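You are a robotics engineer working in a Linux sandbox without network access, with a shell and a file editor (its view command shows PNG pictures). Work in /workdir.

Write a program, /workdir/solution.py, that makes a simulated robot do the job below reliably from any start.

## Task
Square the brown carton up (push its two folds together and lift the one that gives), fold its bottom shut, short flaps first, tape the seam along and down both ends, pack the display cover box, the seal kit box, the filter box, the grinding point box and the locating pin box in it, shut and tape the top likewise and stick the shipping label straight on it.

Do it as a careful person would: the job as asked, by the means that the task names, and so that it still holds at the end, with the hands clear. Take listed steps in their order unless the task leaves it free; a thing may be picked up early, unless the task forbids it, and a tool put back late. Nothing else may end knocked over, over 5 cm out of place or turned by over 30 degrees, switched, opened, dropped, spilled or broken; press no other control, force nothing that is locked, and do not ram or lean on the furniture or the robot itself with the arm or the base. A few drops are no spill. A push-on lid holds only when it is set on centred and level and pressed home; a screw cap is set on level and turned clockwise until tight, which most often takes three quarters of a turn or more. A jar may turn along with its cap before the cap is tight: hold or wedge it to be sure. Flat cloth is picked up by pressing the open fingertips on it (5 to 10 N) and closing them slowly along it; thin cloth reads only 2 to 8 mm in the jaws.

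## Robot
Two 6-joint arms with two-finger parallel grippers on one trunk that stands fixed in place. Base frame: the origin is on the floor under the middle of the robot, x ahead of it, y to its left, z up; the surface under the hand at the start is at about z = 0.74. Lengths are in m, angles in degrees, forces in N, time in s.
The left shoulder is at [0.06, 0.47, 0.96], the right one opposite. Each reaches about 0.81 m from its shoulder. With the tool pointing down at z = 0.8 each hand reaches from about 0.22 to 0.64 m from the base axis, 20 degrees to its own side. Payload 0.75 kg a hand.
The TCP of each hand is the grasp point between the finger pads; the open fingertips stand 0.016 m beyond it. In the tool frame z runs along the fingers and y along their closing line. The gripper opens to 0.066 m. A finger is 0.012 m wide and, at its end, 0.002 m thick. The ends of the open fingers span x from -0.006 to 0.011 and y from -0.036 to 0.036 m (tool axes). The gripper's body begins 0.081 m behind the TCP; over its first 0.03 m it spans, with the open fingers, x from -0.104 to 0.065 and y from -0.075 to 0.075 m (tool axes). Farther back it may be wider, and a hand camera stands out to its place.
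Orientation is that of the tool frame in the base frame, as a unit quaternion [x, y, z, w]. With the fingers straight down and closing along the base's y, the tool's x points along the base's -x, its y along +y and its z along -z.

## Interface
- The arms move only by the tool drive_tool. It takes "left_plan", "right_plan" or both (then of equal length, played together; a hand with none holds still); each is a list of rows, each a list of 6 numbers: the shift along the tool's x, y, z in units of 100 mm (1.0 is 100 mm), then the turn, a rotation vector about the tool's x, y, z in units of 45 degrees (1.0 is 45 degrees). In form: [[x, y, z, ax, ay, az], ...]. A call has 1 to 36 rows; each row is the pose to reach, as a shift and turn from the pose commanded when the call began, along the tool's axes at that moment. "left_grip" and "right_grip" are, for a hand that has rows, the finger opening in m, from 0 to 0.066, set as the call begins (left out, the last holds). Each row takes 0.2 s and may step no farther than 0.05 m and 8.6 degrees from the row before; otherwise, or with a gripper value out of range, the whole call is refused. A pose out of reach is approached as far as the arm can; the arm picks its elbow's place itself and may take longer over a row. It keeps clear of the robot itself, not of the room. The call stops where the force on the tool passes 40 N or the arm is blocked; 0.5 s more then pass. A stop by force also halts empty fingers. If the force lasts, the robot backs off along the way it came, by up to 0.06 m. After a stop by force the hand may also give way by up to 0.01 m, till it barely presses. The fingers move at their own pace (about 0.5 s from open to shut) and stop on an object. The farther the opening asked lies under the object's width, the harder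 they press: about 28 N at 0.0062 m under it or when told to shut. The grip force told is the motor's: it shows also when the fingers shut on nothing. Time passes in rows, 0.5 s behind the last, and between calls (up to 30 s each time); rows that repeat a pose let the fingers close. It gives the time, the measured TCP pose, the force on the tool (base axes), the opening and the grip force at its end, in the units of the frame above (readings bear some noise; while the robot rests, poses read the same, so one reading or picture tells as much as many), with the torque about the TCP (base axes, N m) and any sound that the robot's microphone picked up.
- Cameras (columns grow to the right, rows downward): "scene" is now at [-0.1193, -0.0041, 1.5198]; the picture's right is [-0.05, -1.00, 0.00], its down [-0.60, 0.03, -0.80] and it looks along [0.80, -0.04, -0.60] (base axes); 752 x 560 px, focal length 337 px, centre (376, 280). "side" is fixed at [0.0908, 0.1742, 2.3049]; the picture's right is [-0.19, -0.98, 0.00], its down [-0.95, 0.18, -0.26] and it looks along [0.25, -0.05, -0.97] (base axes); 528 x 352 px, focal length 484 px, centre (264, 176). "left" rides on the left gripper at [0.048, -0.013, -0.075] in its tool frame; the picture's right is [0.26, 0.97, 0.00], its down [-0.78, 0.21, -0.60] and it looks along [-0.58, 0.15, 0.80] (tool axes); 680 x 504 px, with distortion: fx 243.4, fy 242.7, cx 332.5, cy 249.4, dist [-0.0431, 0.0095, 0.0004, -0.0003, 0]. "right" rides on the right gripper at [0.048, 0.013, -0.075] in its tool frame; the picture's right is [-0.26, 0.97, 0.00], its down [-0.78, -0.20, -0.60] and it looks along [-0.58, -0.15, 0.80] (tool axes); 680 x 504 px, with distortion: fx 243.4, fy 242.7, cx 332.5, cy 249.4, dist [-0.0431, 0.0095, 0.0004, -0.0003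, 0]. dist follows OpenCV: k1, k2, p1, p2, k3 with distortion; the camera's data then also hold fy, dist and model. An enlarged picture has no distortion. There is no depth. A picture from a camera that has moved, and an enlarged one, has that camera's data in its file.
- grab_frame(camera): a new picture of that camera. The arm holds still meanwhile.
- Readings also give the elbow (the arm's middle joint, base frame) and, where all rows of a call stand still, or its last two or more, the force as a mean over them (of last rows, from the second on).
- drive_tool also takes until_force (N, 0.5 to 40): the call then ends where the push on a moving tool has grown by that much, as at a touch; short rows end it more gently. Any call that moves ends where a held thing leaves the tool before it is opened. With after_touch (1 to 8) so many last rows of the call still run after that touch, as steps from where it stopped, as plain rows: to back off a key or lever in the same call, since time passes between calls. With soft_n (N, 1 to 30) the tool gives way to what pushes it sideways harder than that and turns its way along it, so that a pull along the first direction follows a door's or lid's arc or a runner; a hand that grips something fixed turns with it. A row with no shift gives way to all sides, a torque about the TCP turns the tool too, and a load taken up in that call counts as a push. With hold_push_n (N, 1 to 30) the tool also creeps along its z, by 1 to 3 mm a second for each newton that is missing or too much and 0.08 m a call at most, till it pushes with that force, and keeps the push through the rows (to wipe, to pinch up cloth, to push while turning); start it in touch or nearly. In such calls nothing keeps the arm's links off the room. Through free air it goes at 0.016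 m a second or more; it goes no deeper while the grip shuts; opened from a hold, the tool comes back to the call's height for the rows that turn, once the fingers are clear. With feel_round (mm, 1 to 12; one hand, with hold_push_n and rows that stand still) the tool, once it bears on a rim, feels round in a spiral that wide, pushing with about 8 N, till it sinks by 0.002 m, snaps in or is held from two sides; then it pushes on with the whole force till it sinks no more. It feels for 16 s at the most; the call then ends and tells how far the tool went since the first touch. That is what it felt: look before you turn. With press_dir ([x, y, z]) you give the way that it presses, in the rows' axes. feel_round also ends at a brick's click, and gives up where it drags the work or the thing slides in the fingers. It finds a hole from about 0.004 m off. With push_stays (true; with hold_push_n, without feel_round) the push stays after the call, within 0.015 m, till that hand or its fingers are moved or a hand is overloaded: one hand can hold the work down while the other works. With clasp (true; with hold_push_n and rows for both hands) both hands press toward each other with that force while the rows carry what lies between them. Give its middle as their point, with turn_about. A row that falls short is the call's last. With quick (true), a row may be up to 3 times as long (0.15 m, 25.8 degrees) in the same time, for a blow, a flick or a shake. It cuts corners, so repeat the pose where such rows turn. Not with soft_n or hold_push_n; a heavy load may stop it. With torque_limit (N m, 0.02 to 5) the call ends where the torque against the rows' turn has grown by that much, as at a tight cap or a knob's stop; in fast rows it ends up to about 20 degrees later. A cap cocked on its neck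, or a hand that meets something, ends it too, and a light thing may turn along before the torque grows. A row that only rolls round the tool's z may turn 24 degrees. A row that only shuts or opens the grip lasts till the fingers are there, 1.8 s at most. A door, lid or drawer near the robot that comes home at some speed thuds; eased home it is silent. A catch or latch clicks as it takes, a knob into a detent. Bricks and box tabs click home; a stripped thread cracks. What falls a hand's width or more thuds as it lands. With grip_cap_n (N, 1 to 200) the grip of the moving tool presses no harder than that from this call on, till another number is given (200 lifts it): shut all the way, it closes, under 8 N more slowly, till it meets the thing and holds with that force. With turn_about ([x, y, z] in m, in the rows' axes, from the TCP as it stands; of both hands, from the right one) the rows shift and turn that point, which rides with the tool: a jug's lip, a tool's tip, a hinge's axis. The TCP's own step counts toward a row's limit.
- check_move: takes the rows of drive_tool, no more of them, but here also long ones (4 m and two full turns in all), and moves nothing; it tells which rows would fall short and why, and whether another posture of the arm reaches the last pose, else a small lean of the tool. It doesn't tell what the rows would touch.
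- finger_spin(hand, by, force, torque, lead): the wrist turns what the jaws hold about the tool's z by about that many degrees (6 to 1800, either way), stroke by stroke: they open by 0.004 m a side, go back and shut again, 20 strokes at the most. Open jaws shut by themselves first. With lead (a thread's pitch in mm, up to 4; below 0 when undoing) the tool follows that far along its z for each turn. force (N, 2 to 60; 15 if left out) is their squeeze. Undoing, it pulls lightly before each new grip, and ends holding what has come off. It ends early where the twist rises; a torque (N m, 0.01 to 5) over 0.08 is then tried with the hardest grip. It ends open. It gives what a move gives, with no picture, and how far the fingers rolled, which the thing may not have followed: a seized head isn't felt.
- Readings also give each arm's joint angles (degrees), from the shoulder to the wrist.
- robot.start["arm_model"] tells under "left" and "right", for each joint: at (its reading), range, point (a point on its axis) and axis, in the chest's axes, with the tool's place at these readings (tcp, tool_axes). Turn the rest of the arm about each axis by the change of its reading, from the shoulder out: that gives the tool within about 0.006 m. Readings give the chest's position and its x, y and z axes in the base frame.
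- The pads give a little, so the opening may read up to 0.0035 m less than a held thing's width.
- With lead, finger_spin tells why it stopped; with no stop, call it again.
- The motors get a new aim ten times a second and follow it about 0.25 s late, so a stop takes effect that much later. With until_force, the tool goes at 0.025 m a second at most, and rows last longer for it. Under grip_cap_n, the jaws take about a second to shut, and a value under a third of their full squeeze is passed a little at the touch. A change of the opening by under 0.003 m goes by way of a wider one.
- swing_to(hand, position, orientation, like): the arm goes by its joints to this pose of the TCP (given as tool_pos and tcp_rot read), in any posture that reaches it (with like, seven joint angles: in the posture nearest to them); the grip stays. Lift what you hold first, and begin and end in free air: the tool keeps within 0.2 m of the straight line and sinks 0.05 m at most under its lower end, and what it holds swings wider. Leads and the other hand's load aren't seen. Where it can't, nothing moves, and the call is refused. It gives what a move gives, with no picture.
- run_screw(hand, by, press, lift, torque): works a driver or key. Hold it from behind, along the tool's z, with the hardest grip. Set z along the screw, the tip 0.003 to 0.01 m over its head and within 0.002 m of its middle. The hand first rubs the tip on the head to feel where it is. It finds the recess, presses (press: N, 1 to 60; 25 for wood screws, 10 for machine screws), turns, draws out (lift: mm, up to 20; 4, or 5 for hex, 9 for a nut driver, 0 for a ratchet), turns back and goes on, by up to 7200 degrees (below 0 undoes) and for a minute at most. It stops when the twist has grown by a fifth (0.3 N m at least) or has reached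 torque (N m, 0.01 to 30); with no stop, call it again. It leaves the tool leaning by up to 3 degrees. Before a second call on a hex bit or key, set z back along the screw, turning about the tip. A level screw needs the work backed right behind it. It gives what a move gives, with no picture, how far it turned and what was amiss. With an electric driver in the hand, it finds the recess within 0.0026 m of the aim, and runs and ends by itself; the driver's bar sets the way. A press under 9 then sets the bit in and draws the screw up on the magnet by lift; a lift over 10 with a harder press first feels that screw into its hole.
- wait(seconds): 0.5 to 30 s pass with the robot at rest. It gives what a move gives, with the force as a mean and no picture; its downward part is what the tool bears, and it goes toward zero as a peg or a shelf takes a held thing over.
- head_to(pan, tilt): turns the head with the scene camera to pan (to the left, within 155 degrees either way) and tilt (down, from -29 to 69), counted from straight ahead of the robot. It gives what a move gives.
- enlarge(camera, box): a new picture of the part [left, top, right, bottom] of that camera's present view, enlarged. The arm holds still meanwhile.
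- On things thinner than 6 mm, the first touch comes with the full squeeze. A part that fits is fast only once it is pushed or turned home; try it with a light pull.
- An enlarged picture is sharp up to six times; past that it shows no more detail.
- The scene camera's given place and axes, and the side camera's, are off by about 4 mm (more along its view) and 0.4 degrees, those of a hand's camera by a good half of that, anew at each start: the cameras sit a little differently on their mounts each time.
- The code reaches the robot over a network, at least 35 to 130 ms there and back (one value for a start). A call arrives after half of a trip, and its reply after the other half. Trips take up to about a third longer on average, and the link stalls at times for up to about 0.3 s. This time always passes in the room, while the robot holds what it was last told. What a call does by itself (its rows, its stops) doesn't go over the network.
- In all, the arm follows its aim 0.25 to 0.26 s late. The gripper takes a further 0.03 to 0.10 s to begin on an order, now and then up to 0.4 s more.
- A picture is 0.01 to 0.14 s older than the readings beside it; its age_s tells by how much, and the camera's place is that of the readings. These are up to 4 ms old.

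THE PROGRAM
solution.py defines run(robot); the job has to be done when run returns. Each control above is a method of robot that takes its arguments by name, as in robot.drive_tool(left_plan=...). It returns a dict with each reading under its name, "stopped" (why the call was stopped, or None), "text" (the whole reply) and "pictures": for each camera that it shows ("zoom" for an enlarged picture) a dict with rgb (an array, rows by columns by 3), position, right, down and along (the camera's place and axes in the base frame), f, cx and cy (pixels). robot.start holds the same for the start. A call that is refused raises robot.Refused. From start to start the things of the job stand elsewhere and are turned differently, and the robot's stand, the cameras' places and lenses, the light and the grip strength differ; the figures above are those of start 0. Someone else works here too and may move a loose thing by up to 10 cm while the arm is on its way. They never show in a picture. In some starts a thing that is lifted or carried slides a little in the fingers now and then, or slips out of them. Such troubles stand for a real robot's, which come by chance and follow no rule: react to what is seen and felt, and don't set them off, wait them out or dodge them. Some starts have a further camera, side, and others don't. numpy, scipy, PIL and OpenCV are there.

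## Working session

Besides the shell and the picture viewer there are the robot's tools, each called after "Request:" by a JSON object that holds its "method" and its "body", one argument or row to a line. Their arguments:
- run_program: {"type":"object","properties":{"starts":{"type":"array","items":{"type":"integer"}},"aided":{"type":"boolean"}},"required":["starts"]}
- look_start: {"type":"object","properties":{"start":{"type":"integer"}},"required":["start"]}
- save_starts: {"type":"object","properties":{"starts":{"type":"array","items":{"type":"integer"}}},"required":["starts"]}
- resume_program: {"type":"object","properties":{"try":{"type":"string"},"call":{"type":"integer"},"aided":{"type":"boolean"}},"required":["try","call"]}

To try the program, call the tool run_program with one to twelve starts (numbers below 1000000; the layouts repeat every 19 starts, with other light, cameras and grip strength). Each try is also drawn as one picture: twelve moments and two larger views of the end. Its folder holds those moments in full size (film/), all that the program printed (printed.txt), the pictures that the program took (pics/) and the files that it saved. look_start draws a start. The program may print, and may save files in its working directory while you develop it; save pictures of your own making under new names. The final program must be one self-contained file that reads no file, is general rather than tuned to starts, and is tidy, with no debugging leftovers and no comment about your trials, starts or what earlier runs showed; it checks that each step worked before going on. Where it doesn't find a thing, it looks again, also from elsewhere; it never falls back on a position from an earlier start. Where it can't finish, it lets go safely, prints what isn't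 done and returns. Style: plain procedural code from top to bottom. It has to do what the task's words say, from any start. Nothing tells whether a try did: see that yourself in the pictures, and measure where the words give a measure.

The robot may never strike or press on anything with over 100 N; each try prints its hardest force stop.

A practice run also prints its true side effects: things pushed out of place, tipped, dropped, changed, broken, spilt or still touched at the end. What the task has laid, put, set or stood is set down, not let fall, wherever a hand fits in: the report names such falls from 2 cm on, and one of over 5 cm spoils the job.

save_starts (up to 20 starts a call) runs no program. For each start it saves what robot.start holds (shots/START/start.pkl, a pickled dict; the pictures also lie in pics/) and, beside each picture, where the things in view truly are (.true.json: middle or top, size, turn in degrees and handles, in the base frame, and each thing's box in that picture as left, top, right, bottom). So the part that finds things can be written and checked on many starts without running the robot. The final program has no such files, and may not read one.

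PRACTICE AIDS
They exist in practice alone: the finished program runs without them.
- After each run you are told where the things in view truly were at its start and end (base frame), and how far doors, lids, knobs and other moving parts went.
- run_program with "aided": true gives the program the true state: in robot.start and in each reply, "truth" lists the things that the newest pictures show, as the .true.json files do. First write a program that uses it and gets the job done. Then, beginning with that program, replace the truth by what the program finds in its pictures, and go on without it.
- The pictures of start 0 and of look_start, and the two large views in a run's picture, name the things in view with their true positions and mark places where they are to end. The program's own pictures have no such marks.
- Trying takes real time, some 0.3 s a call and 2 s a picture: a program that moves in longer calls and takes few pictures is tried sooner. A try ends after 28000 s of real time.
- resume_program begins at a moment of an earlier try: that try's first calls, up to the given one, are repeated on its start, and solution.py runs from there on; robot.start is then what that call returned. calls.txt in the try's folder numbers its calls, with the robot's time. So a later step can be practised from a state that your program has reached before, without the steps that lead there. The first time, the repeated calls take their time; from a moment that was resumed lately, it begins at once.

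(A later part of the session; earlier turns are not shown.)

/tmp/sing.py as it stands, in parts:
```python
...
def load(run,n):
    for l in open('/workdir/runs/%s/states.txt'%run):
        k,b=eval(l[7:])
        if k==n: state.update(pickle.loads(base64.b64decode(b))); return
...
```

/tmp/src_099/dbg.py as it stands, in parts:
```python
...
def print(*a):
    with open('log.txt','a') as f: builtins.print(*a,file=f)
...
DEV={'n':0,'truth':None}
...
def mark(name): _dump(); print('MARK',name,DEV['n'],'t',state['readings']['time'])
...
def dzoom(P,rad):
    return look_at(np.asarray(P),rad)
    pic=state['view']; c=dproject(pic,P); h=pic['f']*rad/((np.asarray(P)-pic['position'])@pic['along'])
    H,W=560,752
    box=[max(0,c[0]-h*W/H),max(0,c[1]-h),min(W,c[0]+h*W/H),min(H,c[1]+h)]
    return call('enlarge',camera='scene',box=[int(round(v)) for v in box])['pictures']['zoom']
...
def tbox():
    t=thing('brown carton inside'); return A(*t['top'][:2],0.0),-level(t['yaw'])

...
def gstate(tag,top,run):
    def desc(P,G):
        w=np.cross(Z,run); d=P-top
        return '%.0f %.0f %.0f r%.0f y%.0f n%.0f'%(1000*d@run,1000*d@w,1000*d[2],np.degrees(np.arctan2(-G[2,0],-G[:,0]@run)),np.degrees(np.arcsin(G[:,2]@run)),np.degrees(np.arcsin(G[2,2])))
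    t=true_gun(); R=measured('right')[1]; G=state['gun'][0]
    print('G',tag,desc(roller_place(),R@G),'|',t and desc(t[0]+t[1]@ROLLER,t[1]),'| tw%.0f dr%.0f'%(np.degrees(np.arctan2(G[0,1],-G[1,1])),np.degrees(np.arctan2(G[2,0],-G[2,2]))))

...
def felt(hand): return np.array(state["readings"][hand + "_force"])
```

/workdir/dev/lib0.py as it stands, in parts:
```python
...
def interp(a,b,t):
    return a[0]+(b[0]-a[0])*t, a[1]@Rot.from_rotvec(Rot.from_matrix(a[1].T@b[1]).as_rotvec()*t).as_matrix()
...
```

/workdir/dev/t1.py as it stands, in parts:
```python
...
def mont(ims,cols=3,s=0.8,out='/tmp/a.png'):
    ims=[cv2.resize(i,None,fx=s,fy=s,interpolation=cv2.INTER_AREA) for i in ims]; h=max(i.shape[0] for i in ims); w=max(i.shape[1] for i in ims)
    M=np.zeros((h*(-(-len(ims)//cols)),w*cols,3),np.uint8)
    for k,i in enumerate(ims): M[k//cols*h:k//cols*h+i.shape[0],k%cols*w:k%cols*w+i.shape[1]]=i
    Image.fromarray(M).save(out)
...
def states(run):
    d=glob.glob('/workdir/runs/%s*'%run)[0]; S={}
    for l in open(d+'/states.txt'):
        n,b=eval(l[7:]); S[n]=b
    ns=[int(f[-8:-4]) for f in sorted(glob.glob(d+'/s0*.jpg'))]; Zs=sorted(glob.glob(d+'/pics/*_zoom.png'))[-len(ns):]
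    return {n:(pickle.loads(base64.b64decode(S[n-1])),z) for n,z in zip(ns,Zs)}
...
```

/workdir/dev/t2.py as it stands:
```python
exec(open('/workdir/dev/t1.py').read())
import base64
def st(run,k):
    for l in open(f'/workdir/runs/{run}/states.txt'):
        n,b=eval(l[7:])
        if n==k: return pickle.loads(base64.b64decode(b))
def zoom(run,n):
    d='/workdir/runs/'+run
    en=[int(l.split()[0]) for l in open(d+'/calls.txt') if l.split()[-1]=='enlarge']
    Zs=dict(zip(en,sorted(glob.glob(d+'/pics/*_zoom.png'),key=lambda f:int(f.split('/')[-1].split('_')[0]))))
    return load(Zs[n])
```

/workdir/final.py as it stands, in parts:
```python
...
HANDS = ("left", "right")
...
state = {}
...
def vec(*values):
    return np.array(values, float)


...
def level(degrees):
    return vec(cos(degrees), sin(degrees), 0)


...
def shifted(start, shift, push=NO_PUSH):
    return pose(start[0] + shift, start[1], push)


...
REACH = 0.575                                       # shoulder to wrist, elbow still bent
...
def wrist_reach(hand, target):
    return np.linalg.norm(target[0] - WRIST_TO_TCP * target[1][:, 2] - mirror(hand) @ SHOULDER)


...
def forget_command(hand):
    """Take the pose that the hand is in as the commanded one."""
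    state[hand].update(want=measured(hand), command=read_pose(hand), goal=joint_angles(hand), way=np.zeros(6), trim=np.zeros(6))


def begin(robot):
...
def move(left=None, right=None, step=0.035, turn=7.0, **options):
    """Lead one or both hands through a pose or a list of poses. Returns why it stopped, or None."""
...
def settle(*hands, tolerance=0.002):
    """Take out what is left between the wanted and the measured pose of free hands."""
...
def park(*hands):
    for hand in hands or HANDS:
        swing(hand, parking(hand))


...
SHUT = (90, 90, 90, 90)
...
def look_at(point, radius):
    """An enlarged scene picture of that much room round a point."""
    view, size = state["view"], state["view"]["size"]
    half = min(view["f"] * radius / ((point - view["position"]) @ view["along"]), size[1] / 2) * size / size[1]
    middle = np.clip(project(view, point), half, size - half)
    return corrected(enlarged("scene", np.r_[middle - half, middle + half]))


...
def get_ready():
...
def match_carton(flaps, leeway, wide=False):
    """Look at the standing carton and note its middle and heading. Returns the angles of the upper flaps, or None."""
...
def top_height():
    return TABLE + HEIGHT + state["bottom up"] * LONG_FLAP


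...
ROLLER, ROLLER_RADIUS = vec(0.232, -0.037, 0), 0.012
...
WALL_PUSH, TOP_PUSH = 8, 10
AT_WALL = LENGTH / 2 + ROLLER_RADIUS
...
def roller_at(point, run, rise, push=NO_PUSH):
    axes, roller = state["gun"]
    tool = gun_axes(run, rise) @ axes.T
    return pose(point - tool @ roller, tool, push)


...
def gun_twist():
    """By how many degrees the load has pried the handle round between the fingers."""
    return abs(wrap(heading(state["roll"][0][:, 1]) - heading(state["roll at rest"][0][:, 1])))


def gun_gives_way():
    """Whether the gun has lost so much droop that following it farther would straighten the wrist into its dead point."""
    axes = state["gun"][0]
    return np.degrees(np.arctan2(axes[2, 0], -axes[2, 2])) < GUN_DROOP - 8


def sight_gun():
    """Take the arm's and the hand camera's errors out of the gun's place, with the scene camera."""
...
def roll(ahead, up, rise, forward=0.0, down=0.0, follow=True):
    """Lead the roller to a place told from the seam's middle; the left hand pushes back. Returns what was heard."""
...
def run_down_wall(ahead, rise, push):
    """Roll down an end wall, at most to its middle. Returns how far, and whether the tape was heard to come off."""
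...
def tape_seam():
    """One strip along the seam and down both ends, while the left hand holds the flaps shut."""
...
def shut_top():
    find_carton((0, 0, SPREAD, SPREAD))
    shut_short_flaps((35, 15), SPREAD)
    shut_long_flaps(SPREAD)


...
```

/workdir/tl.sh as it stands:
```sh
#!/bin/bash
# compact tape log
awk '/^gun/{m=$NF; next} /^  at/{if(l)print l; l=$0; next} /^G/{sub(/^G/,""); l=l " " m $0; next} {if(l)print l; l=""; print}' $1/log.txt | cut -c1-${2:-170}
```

```bash
cd /workdir; for r in 089_start44 089_start47 089_start55; do echo == $r; ./tl.sh runs/$r 200 | sed 's/  */ /g' | grep -E " at |FAILED|TAPED" | awk '/at -145 -27/{n++} n>=1' | grep -E "at -(145|12[0-9]|95|90|70|45) |FAILED|TAPED" | cut -c1-115 | head -30; done
```

```text
== 089_start44
 at -145 -27 -> -146 -19 
STRIP FAILED
TAPED False
 at -145 -27 -> -145 -23 0.41 h -146 -1 -23 r90 y0 n-2 | -134 4 -18 r93 y-0 n-2 | tw1 dr47
 at -126 -27 -> -109 -30 rip 0.41 h -125 -4 -34 r86 y-1 n-2 | -113 1 -30 r89 y-0 n-1 | tw-3 dr47
 at -126 -27 -> -109 -31 0.41 h -113 -2 -32 r90 y-1 n-1 | -103 1 -27 r93 y1 n-1 | tw-5 dr46
 at -126 -34 -> -109 -37 0.4 h -110 -4 -38 r91 y-0 n-1 | -99 3 -32 r94 y-3 n-1 | tw-5 dr46
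 at -126 -40 -> -105 -42 0.4 h -105 -5 -42 r92 y-0 n-2 | -94 2 -37 r94 y-3 n-1 | tw-5 dr46
 at -126 -46 -> -104 -48 rip 0.4 h -104 -4 -48 r92 y-0 n-1 | -92 1 -41 r95 y-1 n-1 | tw-5 dr46
 at -126 -27 -> -101 -30 rip
 at -126 -5 -> -100 -8 0.39 h -100 -4 -8 r92 y-1 n-2 | -89 2 -2 r95 y-1 n-1 | tw-5 dr46
 at -126 -2 -> -112 -4 0.38 h -99 -5 -3 r93 y0 n-3 | -87 5 3 r96 y-3 n-2 | tw-1 dr47
 at -126 13 -> -111 10 0.42 h -109 -2 11 r90 y-1 n-1 | -97 4 16 r93 y-1 n-1 | tw-1 dr47
 at -95 16 -> -113 14 0.43 h -116 4 13 r86 y1 n-1 | -102 10 18 r89 y-1 n-1 | tw-2 dr47 0.41 s -116 4 14 r85 y0 n-1 
 at -90 12 -> -110 5 0.42 h -110 8 5 r83 y1 n-1 | -97 8 9 r86 y3 n-1 | tw-3 dr47
 at -70 12 -> -99 6 0.42 h -109 11 6 r70 y1 n-0 | -94 14 8 r74 y-0 n0 | tw-5 dr46
 at -45 12 -> -79 3 0.38 h -92 28 7 r69 y-5 n6 | -76 32 8 r73 y-5 n6 | tw-13 dr42
STRIP FAILED
TAPED False
 at -145 -27 -> -146 -19 
STRIP FAILED
TAPED False
 at -145 -27 -> -146 -22 
STRIP FAILED
TAPED False
== 089_start47
 at -145 -27 -> -146 -27 0.41 h -145 0 -29 r87 y0 n-2 | -138 0 -21 r89 y2 n-2 | tw-3 dr50
 at -126 -27 -> -106 -27 rip 0.36 h -123 -4 -29 r83 y-0 n-1 | -120 -10 -23 r84 y4 n-3 | tw-7 dr48
 at -126 -27 -> -107 -28 0.4 h -113 -6 -30 r87 y-1 n-2 | -107 -1 -23 r89 y-5 n-2 | tw-8 dr49
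 at -126 -34 -> -108 -32 0.4 h -108 -6 -33 r88 y-0 n-2 | -102 -4 -26 r90 y-0 n-2 | tw-8 dr48
 at -126 -40 -> -105 -40 0.4 h -106 -7 -39 r89 y-0 n-2 | -100 -3 -32 r91 y-2 n-2 | tw-8 dr48
 at -126 -46 -> -104 -47 rip 0.4 h -104 -6 -47 r89 y-1 n-2 | -98 -5 -40 r91 y-0 n-2 | tw-8 dr49
 at -126 -27 -> -101 -27 rip
 at -126 -5 -> -99 -4 0.4 h -99 -5 -4 r90 y-0 n-2 | -92 -2 4 r92 y-2 n-2 | tw-8 dr48
 at -126 -2 -> -114 -1 0.4 h -94 -4 1 r92 y2 n-3 | -87 -2 10 r95 y1 n-3 | tw-3 dr49
 at -126 13 -> -112 14 0.41 h -111 -2 14 r87 y-1 n-2 | -104 -2 22 r89 y1 n-2 | tw-3 dr49
 at -95 16 -> -107 18 0.4 h -114 2 17 r82 y1 n-2 | -107 2 23 r84 y1 n-3 | tw-4 dr49 0.45 s -116 3 18 r81 y1 n-3 | -
 at -90 12 -> -104 4 0.4 h -111 8 4 r78 y1 n-1 | -101 7 8 r81 y2 n-1 | tw-6 dr49
 at -70 12 -> -97 4 0.41 h -107 15 5 r71 y-2 n1 | -96 15 8 r74 y-2 n1 | tw-10 dr48
 at -45 12 -> -73 3 0.34 h -92 31 6 r68 y-8 n7 | -81 33 8 r72 y-8 n7 | tw-21 dr44
STRIP FAILED
TAPED False
 at -145 -27 -> -143 -24 0.41 h -145 -5 -27 r89 y0 n-2 | -136 -0 -19 r93 y-2 n-2 | tw-2 dr49
 at -126 -27 -> -104 -26 rip 0.38 h -122 1 -30 r86 y-0 n-1 | -115 1 -24 r88 y-2 n-2 | tw-6 dr48
 at -126 -27 -> -109 -29 0.39 h -112 -1 -30 r90 y1 n-2 | -104 2 -22 r93 y-3 n-3 | tw-6 dr49
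 at -126 -34 -> -112 -36 0.39 h -112 2 -36 r91 y0 n-1 | -104 5 -28 r94 y-3 n-2 | tw-6 dr49
 at -126 -40 -> -111 -41 0.39 h -113 -0 -41 r91 y-0 n-2 | -102 -1 -32 r95 y1 n-2 | tw-7 dr49
 at -126 -46 -> -113 -46 rip 0.38 h -112 0 -46 r91 y-0 n-2 | -104 3 -37 r95 y-3 n-3 | tw-7 dr49
 at -126 -27 -> -110 -28 rip
 at -126 -5 -> -108 -5 rip 0.4 h -109 2 -4 r92 y-1 n-1 | -101 5 4 r95 y-4 n-2 | tw-8 dr48
 at -126 -2 -> -118 -2 0.4 h -107 -1 -1 r93 y1 n-2 | -98 -1 8 r96 y1 n-3 | tw-5 dr49
 at -126 13 -> -116 12 0.4 h -107 -1 13 r91 y0 n-2 | -98 5 21 r94 y-3 n-2 | tw-3 dr50
 at -95 16 -> -110 20 0.41 h -115 2 19 r86 y1 n-2 | -105 1 26 r89 y3 n-3 | tw-4 dr49 0.44 s -114 3 20 r86 y0 n-3 | 
 at -90 12 -> -107 9 0.4 h -113 4 8 r81 y1 n-1 | -103 4 14 r84 y2 n-1 | tw-5 dr49
 at -70 12 -> -107 9 0.39 h -115 7 10 r71 y2 n-1 | -106 6 13 r73 y1 n-1 | tw-7 dr49
 at -45 12 -> -99 9 0.4 h -116 12 12 r67 y-4 n2 | -107 13 15 r70 y-4 n2 | tw-15 dr47
== 089_start55
 at -145 -27 -> -146 -29 0.39 h -145 1 -29 r90 y0 n-2 | -142 2 -24 r93 y-1 n-1 | tw-0 dr49
 at -126 -27 -> -109 -25 rip 0.38 h -130 -3 -28 r85 y-1 n-2 | -131 -5 -27 r87 y-0 n-1 | tw-5 dr49
 at -126 -27 -> -120 -26 0.38 h -132 9 -28 r87 y-7 n0 | -131 8 -25 r89 y-5 n1 | tw-12 dr46
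 at -126 -34 -> -129 -34 0.37 h -132 4 -35 r89 y-1 n-1 | -130 4 -31 r91 y-1 n-0 | tw-14 dr46
 at -126 -40 -> -131 -40 0.37 h -131 0 -40 r89 y0 n-2 | -130 2 -36 r91 y-2 n-1 | tw-14 dr46
 at -126 -46 -> -131 -43 rip 0.37 h -131 -1 -44 r90 y1 n-2 | -129 -0 -40 r92 y0 n-1 | tw-14 dr45
 at -126 -27 -> -131 -24 rip
 at -126 -5 -> -130 -5 rip 0.37 h -130 1 -5 r90 y0 n-2 | -129 0 -1 r92 y0 n-1 | tw-14 dr45
 at -126 -2 -> -128 4 0.38 h -126 -2 4 r88 y1 n-3 | -123 -5 8 r91 y3 n-2 | tw-13 dr46
 at -126 13 -> -116 14 0.38 h -86 -11 20 r98 y6 n-2 | -85 -13 26 r100 y5 n-2 | tw-2 dr47
 at -95 16 -> -85 19 0.39 h -84 -3 19 r89 y-1 n-2 | -83 -1 23 r91 y-3 n-1 | tw-2 dr47 0.44 s -81 -2 21 r90 y-1 n-2 
 at -90 12 -> -81 13 rip 0.39 h -80 -1 13 r85 y-0 n-2 | -81 -3 15 r87 y-0 n-1 | tw-1 dr46
 at -70 12 -> -63 14 rip 0.39 h -63 -2 14 r76 y-0 n-2 | -64 -1 15 r77 y-2 n-1 | tw-1 dr46
 at -45 12 -> -40 13 rip 0.4 h -40 -1 13 r75 y-0 n-2 | -41 -4 15 r77 y0 n-2 | tw-1 dr46
TAPED True
 at -145 -27 -> -147 -6 0.38 h -147 -3 -7 r85 y-1 n-3 | -145 -3 -3 r88 y-1 n-3 | tw-1 dr47
 at -126 -27 -> -111 -26 rip 0.39 h -129 -4 -29 r82 y-1 n-2 | -128 -4 -25 r85 y-2 n-2 | tw-5 dr47
 at -126 -27 -> -121 -25 0.39 h -127 1 -27 r85 y-1 n-2 | -126 -2 -22 r88 y-0 n-2 | tw-7 dr47
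 at -126 -34 -> -123 -34 0.4 h -125 2 -34 r87 y-0 n-2 | -123 4 -29 r90 y-3 n-1 | tw-8 dr47
 at -126 -40 -> -124 -40 rip 0.4 h -124 3 -40 r87 y0 n-1 | -122 1 -36 r90 y3 n-1 | tw-8 dr46
 at -126 -27 -> -121 -27 rip
 at -126 -5 -> -120 -1 rip 0.39 h -121 -1 -2 r88 y1 n-2 | -119 -2 3 r90 y0 n-2 | tw-8 dr46
 at -126 -2 -> -124 5 0.4 h -117 -3 5 r87 y1 n-3 | -115 -7 10 r90 y2 n-3 | tw-6 dr47
 at -126 13 -> -124 20 0.39 h -114 -9 20 r88 y2 n-4 | -110 -8 26 r91 y0 n-4 | tw-2 dr49
 at -95 16 -> -117 25 0.4 h -115 6 24 r83 y1 n-2 | -111 3 29 r87 y4 n-2 | tw-2 dr49 0.42 s -114 7 25 r84 y1 n-2 | -
 at -90 12 -> -110 13 0.39 h -110 9 13 r79 y1 n-1 | -108 8 17 r82 y-0 n-1 | tw-2 dr49
 at -70 12 -> -98 13 0.37 h -110 10 14 r69 y2 n-2 | -108 7 16 r72 y4 n-2 | tw-4 dr49
 at -45 12 -> -71 10 0.39 h -76 24 12 r71 y-2 n2 | -74 22 14 r74 y-2 n3 | tw-8 dr47
STRIP FAILED
TAPED False
```

```bash
cd /workdir; cat > /tmp/t.py <<'E'
exec(open('dev/t2.py').read())
def Z_(d):
    en=[int(l.split()[0]) for l in open(d+'calls.txt') if l.split()[-1]=='enlarge']
    return dict(zip(en,sorted(glob.glob(d+'pics/*_zoom.png'))))
A=Z_('runs/099_start139/'); B=Z_('runs/099_start138/')
c=lambda f,x,y,s=110:cv2.resize(load(f)['rgb'][y-s:y+s,x-s:x+s],(440,440),interpolation=cv2.INTER_CUBIC)
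mont([c(A[439],420,140),c(A[442],380,400),c(A[452],420,150),c(A[493],420,140),c(A[496],380,400),c(A[506],420,150),c(B[405],420,140),c(B[408],380,400)],4,1)
E
python3 /tmp/t.py
```

```text
(no output)
```

View /tmp/a.png

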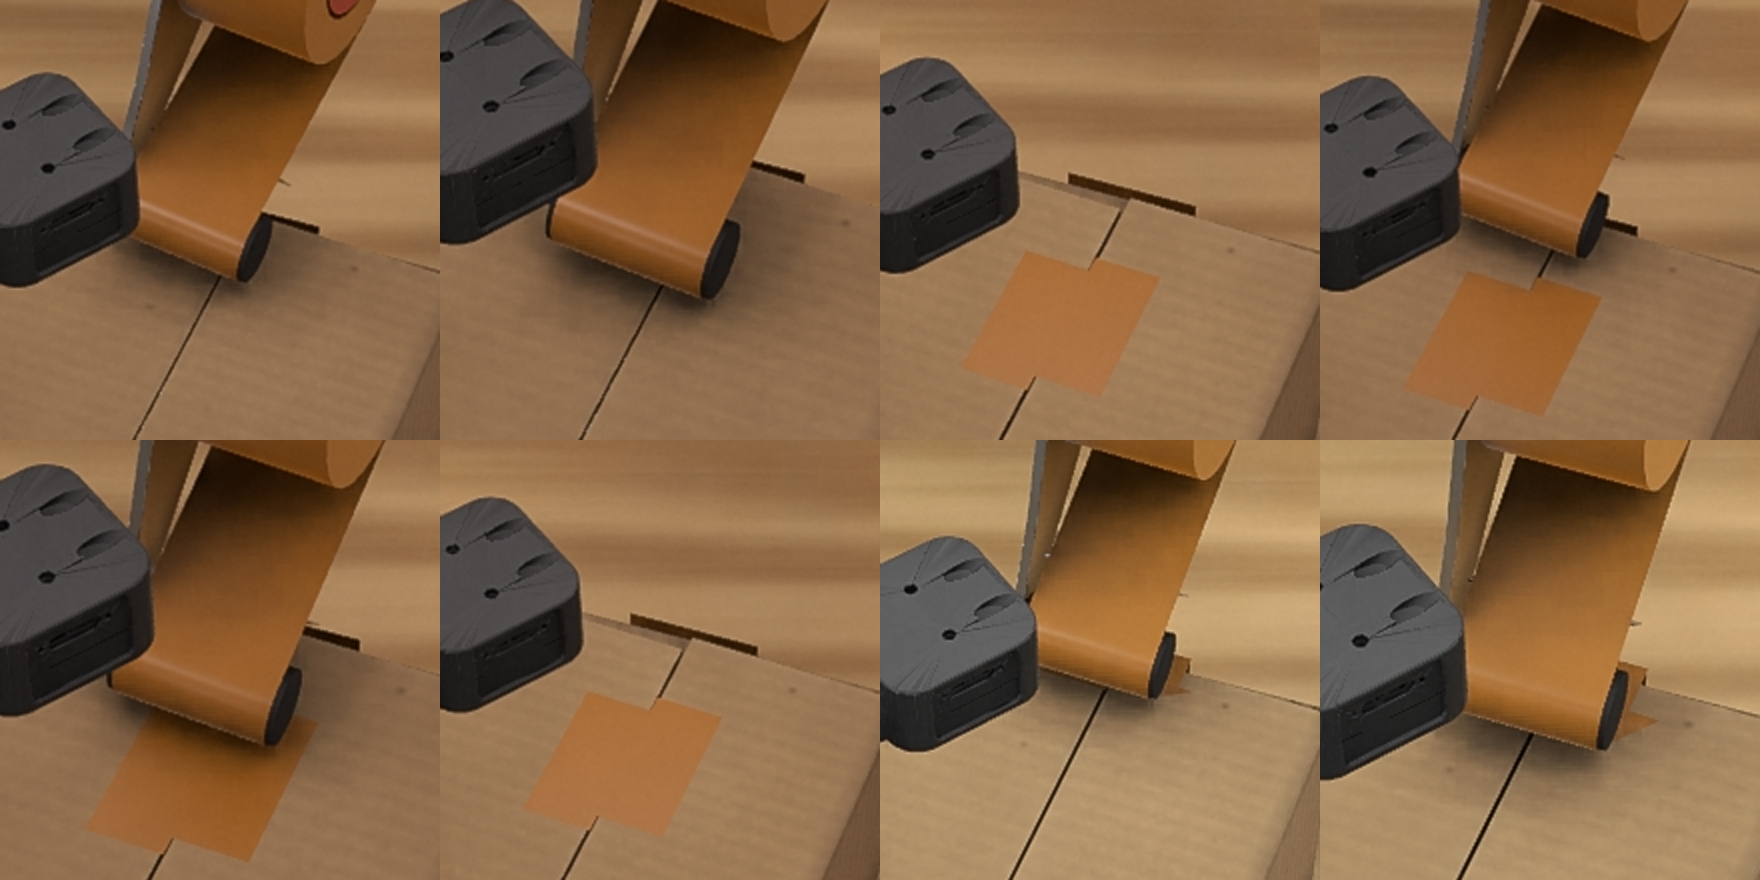

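```bash
cd /workdir; cat mk.sh; cat src/dbg.py | cut -c1-200 | head -108; cat dev/e.py; sed -n 355,414p runs/099_start139/calls.txt | tr '\n' ';'
```

```text
# mk.sh [run call]...
cd /workdir
: > /tmp/res.txt
while [ -n "$1" ]; do grep -m1 "^RESUME=($2," /workdir/runs/$1/states.txt | sed 's/^RESUME=\(.*\)$/RESUMES.append(\1)/' >> /tmp/res.txt; shift; shift; done
wc -l < /tmp/res.txt
cat src/[a-z]_*.py src/dbg.py /tmp/res.txt dev/e.py > solution.py; python3 -m py_compile solution.py 2>&1 | cut -c1-200

# ================================================================ DEV
import builtins, pickle, base64, json
np.set_printoptions(precision=4, suppress=True, linewidth=200)
A=vec
def print(*a):
    with open('log.txt','a') as f: builtins.print(*a,file=f)
RESUMES=[]
DEV={'n':0,'truth':None}
def _dump():
    st={k:v for k,v in state.items() if k not in('robot',)}
    st['readings']={k:v for k,v in state['readings'].items() if k not in('truth','text','arm_model')}
    st['readings']={k:v for k,v in st['readings'].items() if 'times' not in k}
    with open('states.txt','a') as f: f.write('RESUME=(%d,%r)\n'%(DEV['n'],base64.b64encode(pickle.dumps(st)).decode()))
_call=call
def call(name,**kw):
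    _dump(); r=_call(name,**kw); DEV['n']+=1
    if r.get('truth') is not None and r.get('pictures'): DEV['truth']=r['truth']
    if r.get('stopped'): print('STOP',DEV['n'],name,r['stopped'])
    if 'out of reach' in r['text'] or 'stopped in row' in r['text']: print('  SHORT',DEV['n'],[l for l in r['text'].split('\n') if 'out of reach' in l or 'stopped in row' in l])
    h=[l for l in r['text'].split('\n') if l.startswith('heard')]
    if h and 'rip' not in h[0]: print('  ',DEV['n'],h[0])
    return r
_begin=begin
def begin(robot):
    _begin(robot); DEV['truth']=robot.start.get('truth')
    if RESUMES:
        ss=[(n,pickle.loads(base64.b64decode(b))) for n,b in RESUMES]
        DEV['n'],st=min(ss,key=lambda s:sum(np.linalg.norm(np.subtract(s[1]['readings'][k],robot.start[k])) for k in('left_tool_pos','right_tool_pos','time')))
        if 'cmd' in st:
            state['readings']={**st['last'],**state['readings']}
            for h in HANDS: state[h]['command']=pose(*st['cmd'][h])
            state['view']=st.get('view')
        else: state.update(st)
        state['picture size']={'left':(680,504),'right':(680,504),'scene':(752,560)}
def mark(name): _dump(); print('MARK',name,DEV['n'],'t',state['readings']['time'])
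def thing(n):
    for t in DEV['truth'] or []:
        if t['name']==n: return t
def dproject(pic,P):
    d=np.asarray(P,float)-pic['position']
    return np.stack([pic['cx']+pic['f']*(d@pic['right'])/(d@pic['along']),pic['cy']+pic['f']*(d@pic['down'])/(d@pic['along'])],-1)
def dzoom(P,rad):
    return look_at(np.asarray(P),rad)
    pic=state['view']; c=dproject(pic,P); h=pic['f']*rad/((np.asarray(P)-pic['position'])@pic['along'])
    H,W=560,752
    box=[max(0,c[0]-h*W/H),max(0,c[1]-h),min(W,c[0]+h*W/H),min(H,c[1]+h)]
    return call('enlarge',camera='scene',box=[int(round(v)) for v in box])['pictures']['zoom']
def cart(tag=''):
    o={}
    for t in DEV['truth'] or []:
        n=t['name']
        if n=='brown carton': o['C']=(t['centre'],t['yaw'],t['tilt'])
        elif n.startswith('brown carton') and 'now' in t: o[''.join(w[0] for w in n.split()[2:]).replace('f','F',1) if n.split()[2]=='front' else ''.join(w[0] for w in n.split()[2:])]=t['now']
    print(tag,' '.join('%s=%s'%kv for kv in sorted(o.items())))
def rep(tag='',hands=HANDS):
    for h in ([hands] if isinstance(hands,str) else hands):
        p,R,_=measured(h); c,C,_=wanted(h)
        print(tag,h[0],'tip',fingertip(h).round(3),'err',((p-c)*1000).round(),'rot',np.degrees(Rotation.from_matrix(R@C.T).as_rotvec()).round(1),'F',felt(h).round(),'w',opening(h),'q',joint_angles(h).
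def see(t="",C=(0.42,0.0,0.87),r=0.2): rep(t); dzoom(A(*C),r); cart()
def tbox():
    t=thing('brown carton inside'); return A(*t['top'][:2],0.0),-level(t['yaw'])

def gun_true(tag=''):
    g=thing('red tape gun'); p,R,_=measured('right')
    if g is None: print(tag,'no gun'); return
    if 'handles' not in g: print(tag,g); return
    h=A(*g['handles'][0]); d=A(*g['centre'])-h; v=-R[:,1]
    for i in range(3):
        u=unit(d-0.017*v); v=unit(v-u*(u@v))
    G=np.column_stack([u,v,np.cross(u,v)])
    print(tag,'roller',(h+G@ROLLER).round(3),'u',u.round(2),'yaw',g['yaw'],'tilt',g['tilt'],'gam',np.degrees(np.arctan2(-R[:,2]@G[:,2],R[:,2]@u)).round(1),'g',(G.T@(p-h)).round(3),'pry',np.degrees(np.
    return h,G
def gunframe(t,al):
    u=-(cos(al)*t+sin(al)*Z); w=np.cross(Z,t); return np.column_stack([u,np.cross(w,u),w])
def gun_set(r,G):
    state['gun']=(r,G); state['right'].update(contact=r,load=(4.5,r+G@(A(0.12,0.005,0)-ROLLER)))
def gun_cal(tag='cal'):
    h,G=gun_true(tag); p,R,_=measured('right'); gun_set(R.T@(h+G@ROLLER-p),R.T@G)
def gun_tool(Pr,t,al,push=NO_PUSH):
    r,G=state['gun']; R=gunframe(t,al)@G.T; return pose(Pr-R@r,R,push)
def tcarton():
    f=thing('brown carton'); l=level(f['yaw']); w=np.cross(Z,l); c=A(*f['centre'])
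    o=[A(*t['centre']) for t in DEV['truth'] if t['name'].startswith('brown carton') and 'centre' in t]
    w=w*np.sign(w@(np.mean(o,0)-c)); b=thing('brown carton back wall')
    c=(c+A(*b['centre']))/2 if b else c+0.077*w
    return c*[1,1,0],(l if l[0]<0 else -l)
def glook(tag,C,t,P=None,r=0.19):
    dzoom(roller_place()*0.7+0.3*C+0.04*Z,r); o=gun_true(tag); w=np.cross(Z,t)
    if o: d=o[0]+o[1]@ROLLER-C; print('   s %.3f lat %.3f z %.3f'%(d@t,d@w,d[2]),'al %.0f'%np.degrees(np.arctan2(-o[1][2,0],-o[1][:,0]@t)),'F',felt('right'),'err',((measured('right')[0]-wanted('right'
def roller_read():
    p,R,_=measured('right'); return p+R@state['gun'][0]

def note(*a): print(*a)
SK={'n':0}
def sketch(pic,shape,p):
    im=pic['rgb'].copy(); e,q=shape(np.array([p],float)); P=spread_along(e[0],16); v=in_sight(pic['position'],P,q[0])
    for u in project(pic,P[v]): cv2.circle(im,(int(u[0]-0.5),int(u[1]-0.5)),1,(0,255,255),-1)
    cv2.putText(im,str(DEV['n']),(5,30),0,1,(255,255,255),2); cv2.imwrite('s%04d.jpg'%DEV['n'],im[:,:,::-1])
def true_gun():
    "handle and axes from the truth: u from centre-handle, w from the tilt"
    g=thing('red tape gun')
    if not g or 'handles' not in g: return None
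    h=A(*g['handles'][0]); d=A(*g['centre'])-h; G0=measured('right')[1]@state['gun'][0]
    def res(r):
        G=Rotation.from_rotvec(r,degrees=True).as_matrix()@G0
        return np.r_[(G@A(0.093,0.017,0)-d)/0.0007,(np.degrees(np.arccos(np.clip(G[2,2],-1,1)))-g['tilt'])/0.4,wrap(heading(G[:,0])-g['yaw'])*np.hypot(*G[:2,0])/0.4,r/30]
    r=optimize.least_squares(res,np.zeros(3)).x
355 512.5 s enlarge;356 513.6 s drive_tool;357 515.0 s drive_tool;358 516.6 s drive_tool;359 518.6 s drive_tool;360 520.2 s swing_to;361 522.9 s drive_tool;362 523.7 s drive_tool;363 525.3 s drive_tool;364 526.4 s drive_tool;365 528.8 s drive_tool;366 531.0 s swing_to;367 531.1 s grab_frame;368 531.4 s enlarge;369 533.2 s swing_to;370 534.2 s drive_tool;371 534.3 s enlarge;372 535.5 s drive_tool;373 537.0 s drive_tool;374 538.0 s drive_tool;375 540.0 s drive_tool;376 542.1 s swing_to;377 544.7 s drive_tool;378 545.5 s drive_tool;379 546.6 s drive_tool;380 547.6 s drive_tool;381 549.8 s drive_tool;382 552.0 s swing_to;383 552.1 s enlarge;384 555.3 s swing_to;385 557.3 s swing_to;386 558.8 s drive_tool;387 559.8 s drive_tool;388 561.8 s drive_tool;389 562.6 s drive_tool;390 564.0 s drive_tool;391 564.9 s drive_tool;392 567.0 s drive_tool;393 582.6 s wait;394 584.6 s drive_tool;395 587.0 s swing_to;396 589.1 s swing_to;397 589.2 s enlarge;398 591.5 s swing_to;399 593.4 s swing_to;400 594.6 s drive_tool;401 599.9 s drive_tool;402 600.9 s drive_tool;403 603.3 s drive_tool;404 605.4 s drive_tool;405 607.4 s drive_tool;406 609.2 s swing_to;407 609.3 s enlarge;408 610.8 s swing_to;409 610.9 s grab_frame;410 611.0 s enlarge;411 615.2 s swing_to;412 617.1 s drive_tool;413 617.2 s enlarge;414 618.4 s drive_tool;
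```

```bash
cd /workdir; cat > dev/e.py <<'E'
def run(robot):
    begin(robot); get_ready(); mark('ready')
E
./mk.sh
```

```text
0
```

Request:
{"method": "run_program", "body": {
  "starts": [139],
  "aided": true
}}

```text
start 139: the program ran to its end; ended at 69 s after 68 calls; force stops 0; side effects: none; picture: runs/100_start139/film.png
truly, at the start (base frame, m): brown carton middle [0.465, 0.125, 0.742], turned -90.0 degrees; display cover box middle [0.365, 0.35, 0.752], turned -90.0 degrees; brown carton inside top [0.42, 0.125, 0.818], turned -90.0 degrees; seal kit box middle [0.402, 0.515, 0.752], turned 23.0 degrees; filter box middle [0.654, 0.24, 0.758], turned 138.0 degrees; grinding point box middle [0.444, 0.39, 0.751], turned 73.0 degrees; locating pin box middle [0.373, -0.477, 0.754], turned 142.0 degrees; shipping label middle [0.6, 0.37, 0.815], turned -90.0 degrees; brown carton back bottom flap middle [0.376, -0.025, 0.751], turned to 0.0 degrees (shut 90.0, open 0.0); brown carton left bottom flap middle [0.38, 0.16, 0.748], turned to 0.0 degrees (shut 90.0, open 0.0); brown carton left wall middle [0.465, 0.16, 0.748], turned to 2.0 degrees (shut 90.0, open 0.0); brown carton front bottom flap middle [0.376, 0.125, 0.742], turned to 0.0 degrees (shut 90.0, open 0.0); brown carton back wall middle [0.465, -0.025, 0.751], turned to 178.0 degrees (shut 90.0, open 0.0); label feeder middle [0.626, 0.37, 0.777], turned -90.0 degrees; brown carton left top flap middle [0.55, 0.16, 0.748], turned to 0.0 degrees (shut 90.0, open 0.0); brown carton front top flap middle [0.554, 0.125, 0.742], turned to 0.0 degrees (shut 90.0, open 0.0)
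truly, at the end (base frame, m): brown carton middle [0.465, 0.125, 0.742], turned -90.0 degrees; display cover box middle [0.365, 0.35, 0.752], turned -90.0 degrees; brown carton inside top [0.42, 0.125, 0.818], turned -90.0 degrees; seal kit box middle [0.402, 0.515, 0.752], turned 23.0 degrees; filter box middle [0.654, 0.24, 0.758], turned 138.0 degrees; grinding point box middle [0.444, 0.39, 0.751], turned 73.0 degrees; locating pin box middle [0.373, -0.477, 0.754], turned 142.0 degrees; shipping label middle [0.6, 0.37, 0.815], turned -90.0 degrees; label feeder middle [0.626, 0.37, 0.777], turned -90.0 degrees; red tape gun middle [0.489, -0.276, 0.769], turned 10.0 degrees
truly, parts that move: brown carton back bottom flap turns from 90 (shut) to 0 (open) degrees: 0 at the start, 0 to 0 on the way, 0 at the end; brown carton left bottom flap turns from 90 (shut) to 0 (open) degrees: 0 at the start, 0 to 0 on the way, 0 at the end; brown carton left wall turns from 90 (shut) to 0 (open) degrees: 2 at the start, 2 to 2 on the way, 2 at the end; brown carton front bottom flap turns from 90 (shut) to 0 (open) degrees: 0 at the start, 0 to 0 on the way, 0 at the end; brown carton back wall turns from 90 (shut) to 0 (open) degrees: 178 at the start, 178 to 178 on the way, 178 at the end; brown carton left top flap turns from 90 (shut) to 0 (open) degrees: 0 at the start, 0 to 0 on the way, 0 at the end; brown carton front top flap turns from 90 (shut) to 0 (open) degrees: 0 at the start, 0 to 0 on the way, 0 at the end; brown carton back top flap turns from 90 (shut) to 0 (open) degrees: 0 at the start, 0 to 0 on the way, 0 at the end
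```

```bash
cd /workdir; python3 - <<'E'
import base64,pickle
l=[l for l in open('runs/100_start139/states.txt')][-1]; n,b=eval(l[7:])
open('dev/e.py','w').write('B=%r\n'%b+'''
TRY={'n':0}
def edge_look():
    centre,along=state['carton']; p=look_at(centre+0.1*along+(top_height()+0.01)*Z,0.06); cv2.imwrite('e%04d.jpg'%DEV['n'],p['rgb'][:,:,::-1]); gstate('*',centre+top_height()*Z,-along); print('   F',felt('right').round(), DEV['n'])
def tape_far_end():
    def push():
        return np.interp(gun_twist(), (7, 15), (WALL_PUSH, 3.5))
    TRY['n']+=1; V=TRY['n']
    centre, along = state["carton"]; dzoom(centre+0.82*Z,0.2); print('TRUE',tbox(),state['carton'])
    for rise in (90, 87, 84, 81):
        ready = roller_at(centre + 0.15 * along + (top_height() + 0.025) * Z, -along, rise)
        if wrist_reach("right", ready) < REACH + 0.01:
            break
    move(right=[shifted(ready, -0.1 * Y), ready])
    sight_gun()
    state["roll at rest"] = state["roll"]
    roll(-0.145, -0.027, rise)
    settle("right"); mark('wall')
    _, stuck = run_down_wall(-AT_WALL, rise, push)
    roll(-AT_WALL, -0.027, rise, push(), follow=False)
    heard = roll(-AT_WALL, -0.005, rise, push()); edge_look()
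    heard += roll(-AT_WALL, -0.002, rise - 2, 3); edge_look(); mark('edge')
    if V==1:
        heard += roll(-AT_WALL, 0.013, rise - 2, 2); edge_look()
        match_carton(SHUT, 2)
        heard += roll(-0.095, 0.016, rise - 2, 1.5, follow=False)
    elif V==2:
        heard += roll(-AT_WALL, 0.005, 82, 3); edge_look()
        heard += roll(-0.116, 0.011, 80, 3, 1); edge_look()
        match_carton(SHUT, 2)
        heard += roll(-0.104, 0.012, 80, 2, 4); edge_look()
        heard += roll(-0.095, 0.013, 80, 1.5, 2, follow=False); rise=82
    else:
        heard += roll(-AT_WALL, 0.006, rise-2, 5); edge_look()
        heard += roll(-AT_WALL, 0.011, rise-2, 5); edge_look()
        match_carton(SHUT, 2)
        heard += roll(-0.106, 0.012, rise-2, 2, 5); edge_look()
        heard += roll(-0.095, 0.013, rise-2, 1.5, 3, follow=False)
    sight_gun(); edge_look()
    heard += roll(-0.09, ROLLER_RADIUS, rise - 6, 2, TOP_PUSH)
    for ahead in (-0.07, -0.045):
        heard += roll(ahead, ROLLER_RADIUS, 75, 2, TOP_PUSH, follow=not gun_gives_way())
    edge_look()
    if not stuck or "snap" in heard or heard.count("rip") < 2:
        raise Mishap
def run(robot):
    begin(robot); st=pickle.loads(base64.b64decode(B)); DEV['n']=382
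    for h in HANDS: state[h].update({k:st[h][k] for k in ('zero error','camera aside')}); forget_command(h)
    state.update({k:st[k] for k in ('camera error','white balance','table','view',"gun's place")})
    state['things']={k:st['things'][k] for k in ('gun','label')}
    state.update({'bottom up':False,'carton':(vec(0.375,0.008,0),level(-23))})
    park()
    try: shut_top(); mark('top'); tape_seam()
    except Trouble as t: print(t)
''')
E
./mk.sh
```

```text
0
```

Request:
{"method": "resume_program", "body": {
  "try": "099_start139",
  "call": 382,
  "aided": true
}}

```text
start 139: the program crashed; ended at 620 s after 35 calls; force stops 0; side effects: pk carton back top is still touched; pk carton front top is still touched; picture: runs/101_start139/film.png
truly, at the start (base frame, m): brown carton middle [0.465, 0.125, 0.742], turned -90.0 degrees; display cover box middle [0.365, 0.35, 0.752], turned -90.0 degrees; brown carton inside top [0.42, 0.125, 0.818], turned -90.0 degrees; seal kit box middle [0.402, 0.515, 0.752], turned 23.0 degrees; filter box middle [0.654, 0.24, 0.758], turned 138.0 degrees; grinding point box middle [0.444, 0.39, 0.751], turned 73.0 degrees; locating pin box middle [0.373, -0.477, 0.754], turned 142.0 degrees; shipping label middle [0.6, 0.37, 0.815], turned -90.0 degrees; brown carton back bottom flap middle [0.376, -0.025, 0.751], turned to 0.0 degrees (shut 90.0, open 0.0); brown carton left bottom flap middle [0.38, 0.16, 0.748], turned to 0.0 degrees (shut 90.0, open 0.0); brown carton left wall middle [0.465, 0.16, 0.748], turned to 2.0 degrees (shut 90.0, open 0.0); brown carton front bottom flap middle [0.376, 0.125, 0.742], turned to 0.0 degrees (shut 90.0, open 0.0); brown carton back wall middle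 [0.465, -0.025, 0.751], turned to 178.0 degrees (shut 90.0, open 0.0); label feeder middle [0.626, 0.37, 0.777], turned -90.0 degrees; brown carton left top flap middle [0.55, 0.16, 0.748], turned to 0.0 degrees (shut 90.0, open 0.0); brown carton front top flap middle [0.554, 0.125, 0.742], turned to 0.0 degrees (shut 90.0, open 0.0)
truly, at the end (base frame, m): brown carton middle [0.35, -0.063, 0.792], turned 157.0 degrees; display cover box middle [0.381, 0.009, 0.755], turned -108.0 degrees; brown carton inside top [0.38, 0.007, 0.748], turned 157.0 degrees; seal kit box middle [0.447, -0.001, 0.76], turned -18.0 degrees; filter box middle [0.396, 0.04, 0.785], turned 72.0 degrees; grinding point box middle [0.322, 0.047, 0.758], turned 71.0 degrees; locating pin box middle [0.364, -0.021, 0.781], turned 156.0 degrees; shipping label middle [0.6, 0.37, 0.815], turned -90.0 degrees; brown carton right top flap middle [0.309, 0.039, 0.839], turned to 90.6 degrees (shut 90.0, open 0.0); brown carton back top flap middle [0.389, 0.045, 0.843], turned to 90.3 degrees (shut 90.0, open 0.0); brown carton right wall middle [0.274, 0.052, 0.792], turned to 87.5 degrees (shut 90.0, open 0.0); brown carton front top flap middle [0.365, -0.028, 0.843], turned to 89.3 degrees (shut 90.0, open 0.0); brown carton back wall middle [0.404, 0.081, 0.792], turned to 92.5 degrees (shut 90.0, open 0.0); red tape gun middle [0.502, -0.277, 0.769], turned 8.0 degrees; brown carton back bottom flap middle [0.389, 0.045, 0.742], turned to 90.1 degrees (shut 90.0, open 0.0); brown carton left top flap middle [0.444, -0.021, 0.838], turned to 91.5 degrees (shut 90.0, open 0.0)
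truly, parts that move: brown carton back bottom flap turns from 90 (shut) to 0 (open) degrees: 0 at the start, 0 to 90.3 on the way, 90.1 at the end; brown carton left bottom flap turns from 90 (shut) to 0 (open) degrees: 0 at the start, 0 to 147.9 on the way, 89.7 at the end; brown carton left wall turns from 90 (shut) to 0 (open) degrees: 2 at the start, 2 to 135 on the way, 87.5 at the end; brown carton front bottom flap turns from 90 (shut) to 0 (open) degrees: 0 at the start, 0 to 90.3 on the way, 90 at the end; brown carton back wall turns from 90 (shut) to 0 (open) degrees: 178 at the start, 45 to 178 on the way, 92.5 at the end; brown carton left top flap turns from 90 (shut) to 0 (open) degrees: 0 at the start, 0 to 150.8 on the way, 91.5 at the end; brown carton front top flap turns from 90 (shut) to 0 (open) degrees: 0 at the start, -118.4 to 90.4 on the way, 89.3 at the end; brown carton back top flap turns from 90 (shut) to 0 (open) degrees: 0 at the start, -122.7 to 90.4 on the way, 90.3 at the end
Traceback (most recent call last):
  File "solution.py", line 2152, in run
    try: shut_top(); mark('top'); tape_seam()
                                  ~~~~~~~~~^^
  File "solution.py", line 1613, in tape_seam
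    take_gun(); mark('gun')
    ~~~~~~~~^^
  File "solution.py", line 1441, in take_gun
    if not gun_is_at(handle, u):
           ~~~~~~~~~^^^^^^^^^^^
  File "solution.py", line 1419, in gun_is_at
    picture = hand_view("right", (0, 0, 1, 1))
  File "solution.py", line 400, in hand_view
    picture = enlarged(hand, vec(*part) * np.tile(state["picture size"][hand], 2))
                                                  ~~~~~~~~~~~~~~~~~~~~~^^^^^^
KeyError: 'right'
```

```bash
cd /workdir; sed -i "s/'view',\"gun's place\")/'view','picture size',\"gun's place\")/" dev/e.py; sed -i "s/    TRY\['n'\]+=1; V=TRY\['n'\]/    TRY['n']+=1; V=TRY['n']\n    if V>3: raise Trouble('enough')/" dev/e.py; grep -c "picture size" dev/e.py; ./mk.sh
```

```text
1
0
```

Request:
{"method": "resume_program", "body": {
  "try": "099_start139",
  "call": 382,
  "aided": true
}}

```text
start 139: the program ran to its end; ended at 750 s after 132 calls; force stops 0; side effects: none; picture: runs/102_start139/film.png
truly, at the start (base frame, m): brown carton middle [0.465, 0.125, 0.742], turned -90.0 degrees; display cover box middle [0.365, 0.35, 0.752], turned -90.0 degrees; brown carton inside top [0.42, 0.125, 0.818], turned -90.0 degrees; seal kit box middle [0.402, 0.515, 0.752], turned 23.0 degrees; filter box middle [0.654, 0.24, 0.758], turned 138.0 degrees; grinding point box middle [0.444, 0.39, 0.751], turned 73.0 degrees; locating pin box middle [0.373, -0.477, 0.754], turned 142.0 degrees; shipping label middle [0.6, 0.37, 0.815], turned -90.0 degrees; brown carton back bottom flap middle [0.376, -0.025, 0.751], turned to 0.0 degrees (shut 90.0, open 0.0); brown carton left bottom flap middle [0.38, 0.16, 0.748], turned to 0.0 degrees (shut 90.0, open 0.0); brown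 carton left wall middle [0.465, 0.16, 0.748], turned to 2.0 degrees (shut 90.0, open 0.0); brown carton front bottom flap middle [0.376, 0.125, 0.742], turned to 0.0 degrees (shut 90.0, open 0.0); brown carton back wall middle [0.465, -0.025, 0.751], turned to 178.0 degrees (shut 90.0, open 0.0); label feeder middle [0.626, 0.37, 0.777], turned -90.0 degrees; brown carton left top flap middle [0.55, 0.16, 0.748], turned to 0.0 degrees (shut 90.0, open 0.0); brown carton front top flap middle [0.554, 0.125, 0.742], turned to 0.0 degrees (shut 90.0, open 0.0)
truly, at the end (base frame, m): brown carton middle [0.35, -0.065, 0.792], turned 157.0 degrees; display cover box middle [0.381, 0.008, 0.755], turned -108.0 degrees; brown carton inside top [0.38, 0.006, 0.748], turned 157.0 degrees; filter box middle [0.396, 0.039, 0.785], turned 73.0 degrees; grinding point box middle [0.322, 0.046, 0.758], turned 72.0 degrees; locating pin box middle [0.365, -0.023, 0.781], turned 156.0 degrees; shipping label middle [0.6, 0.37, 0.815], turned -90.0 degrees; label feeder middle [0.626, 0.37, 0.777], turned -90.0 degrees; red tape gun middle [0.504, -0.278, 0.769], turned 9.0 degrees
truly, parts that move: brown carton back bottom flap turns from 90 (shut) to 0 (open) degrees: 0 at the start, 0 to 90.1 on the way, 90 at the end; brown carton left bottom flap turns from 90 (shut) to 0 (open) degrees: 0 at the start, 0 to 89.8 on the way, 89.7 at the end; brown carton left wall turns from 90 (shut) to 0 (open) degrees: 2 at the start, 2 to 87.6 on the way, 87.6 at the end; brown carton front bottom flap turns from 90 (shut) to 0 (open) degrees: 0 at the start, 0 to 90 on the way, 90 at the end; brown carton back wall turns from 90 (shut) to 0 (open) degrees: 178 at the start, 92.4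 to 178 on the way, 92.4 at the end; brown carton left top flap turns from 90 (shut) to 0 (open) degrees: 0 at the start, 0 to 150.8 on the way, 91.4 at the end; brown carton front top flap turns from 90 (shut) to 0 (open) degrees: 0 at the start, -67.4 to 90.4 on the way, 89.5 at the end; brown carton right top flap turns from 90 (shut) to 0 (open) degrees: -0 at the start, -0 to 148.1 on the way, 90.3 at the end
```

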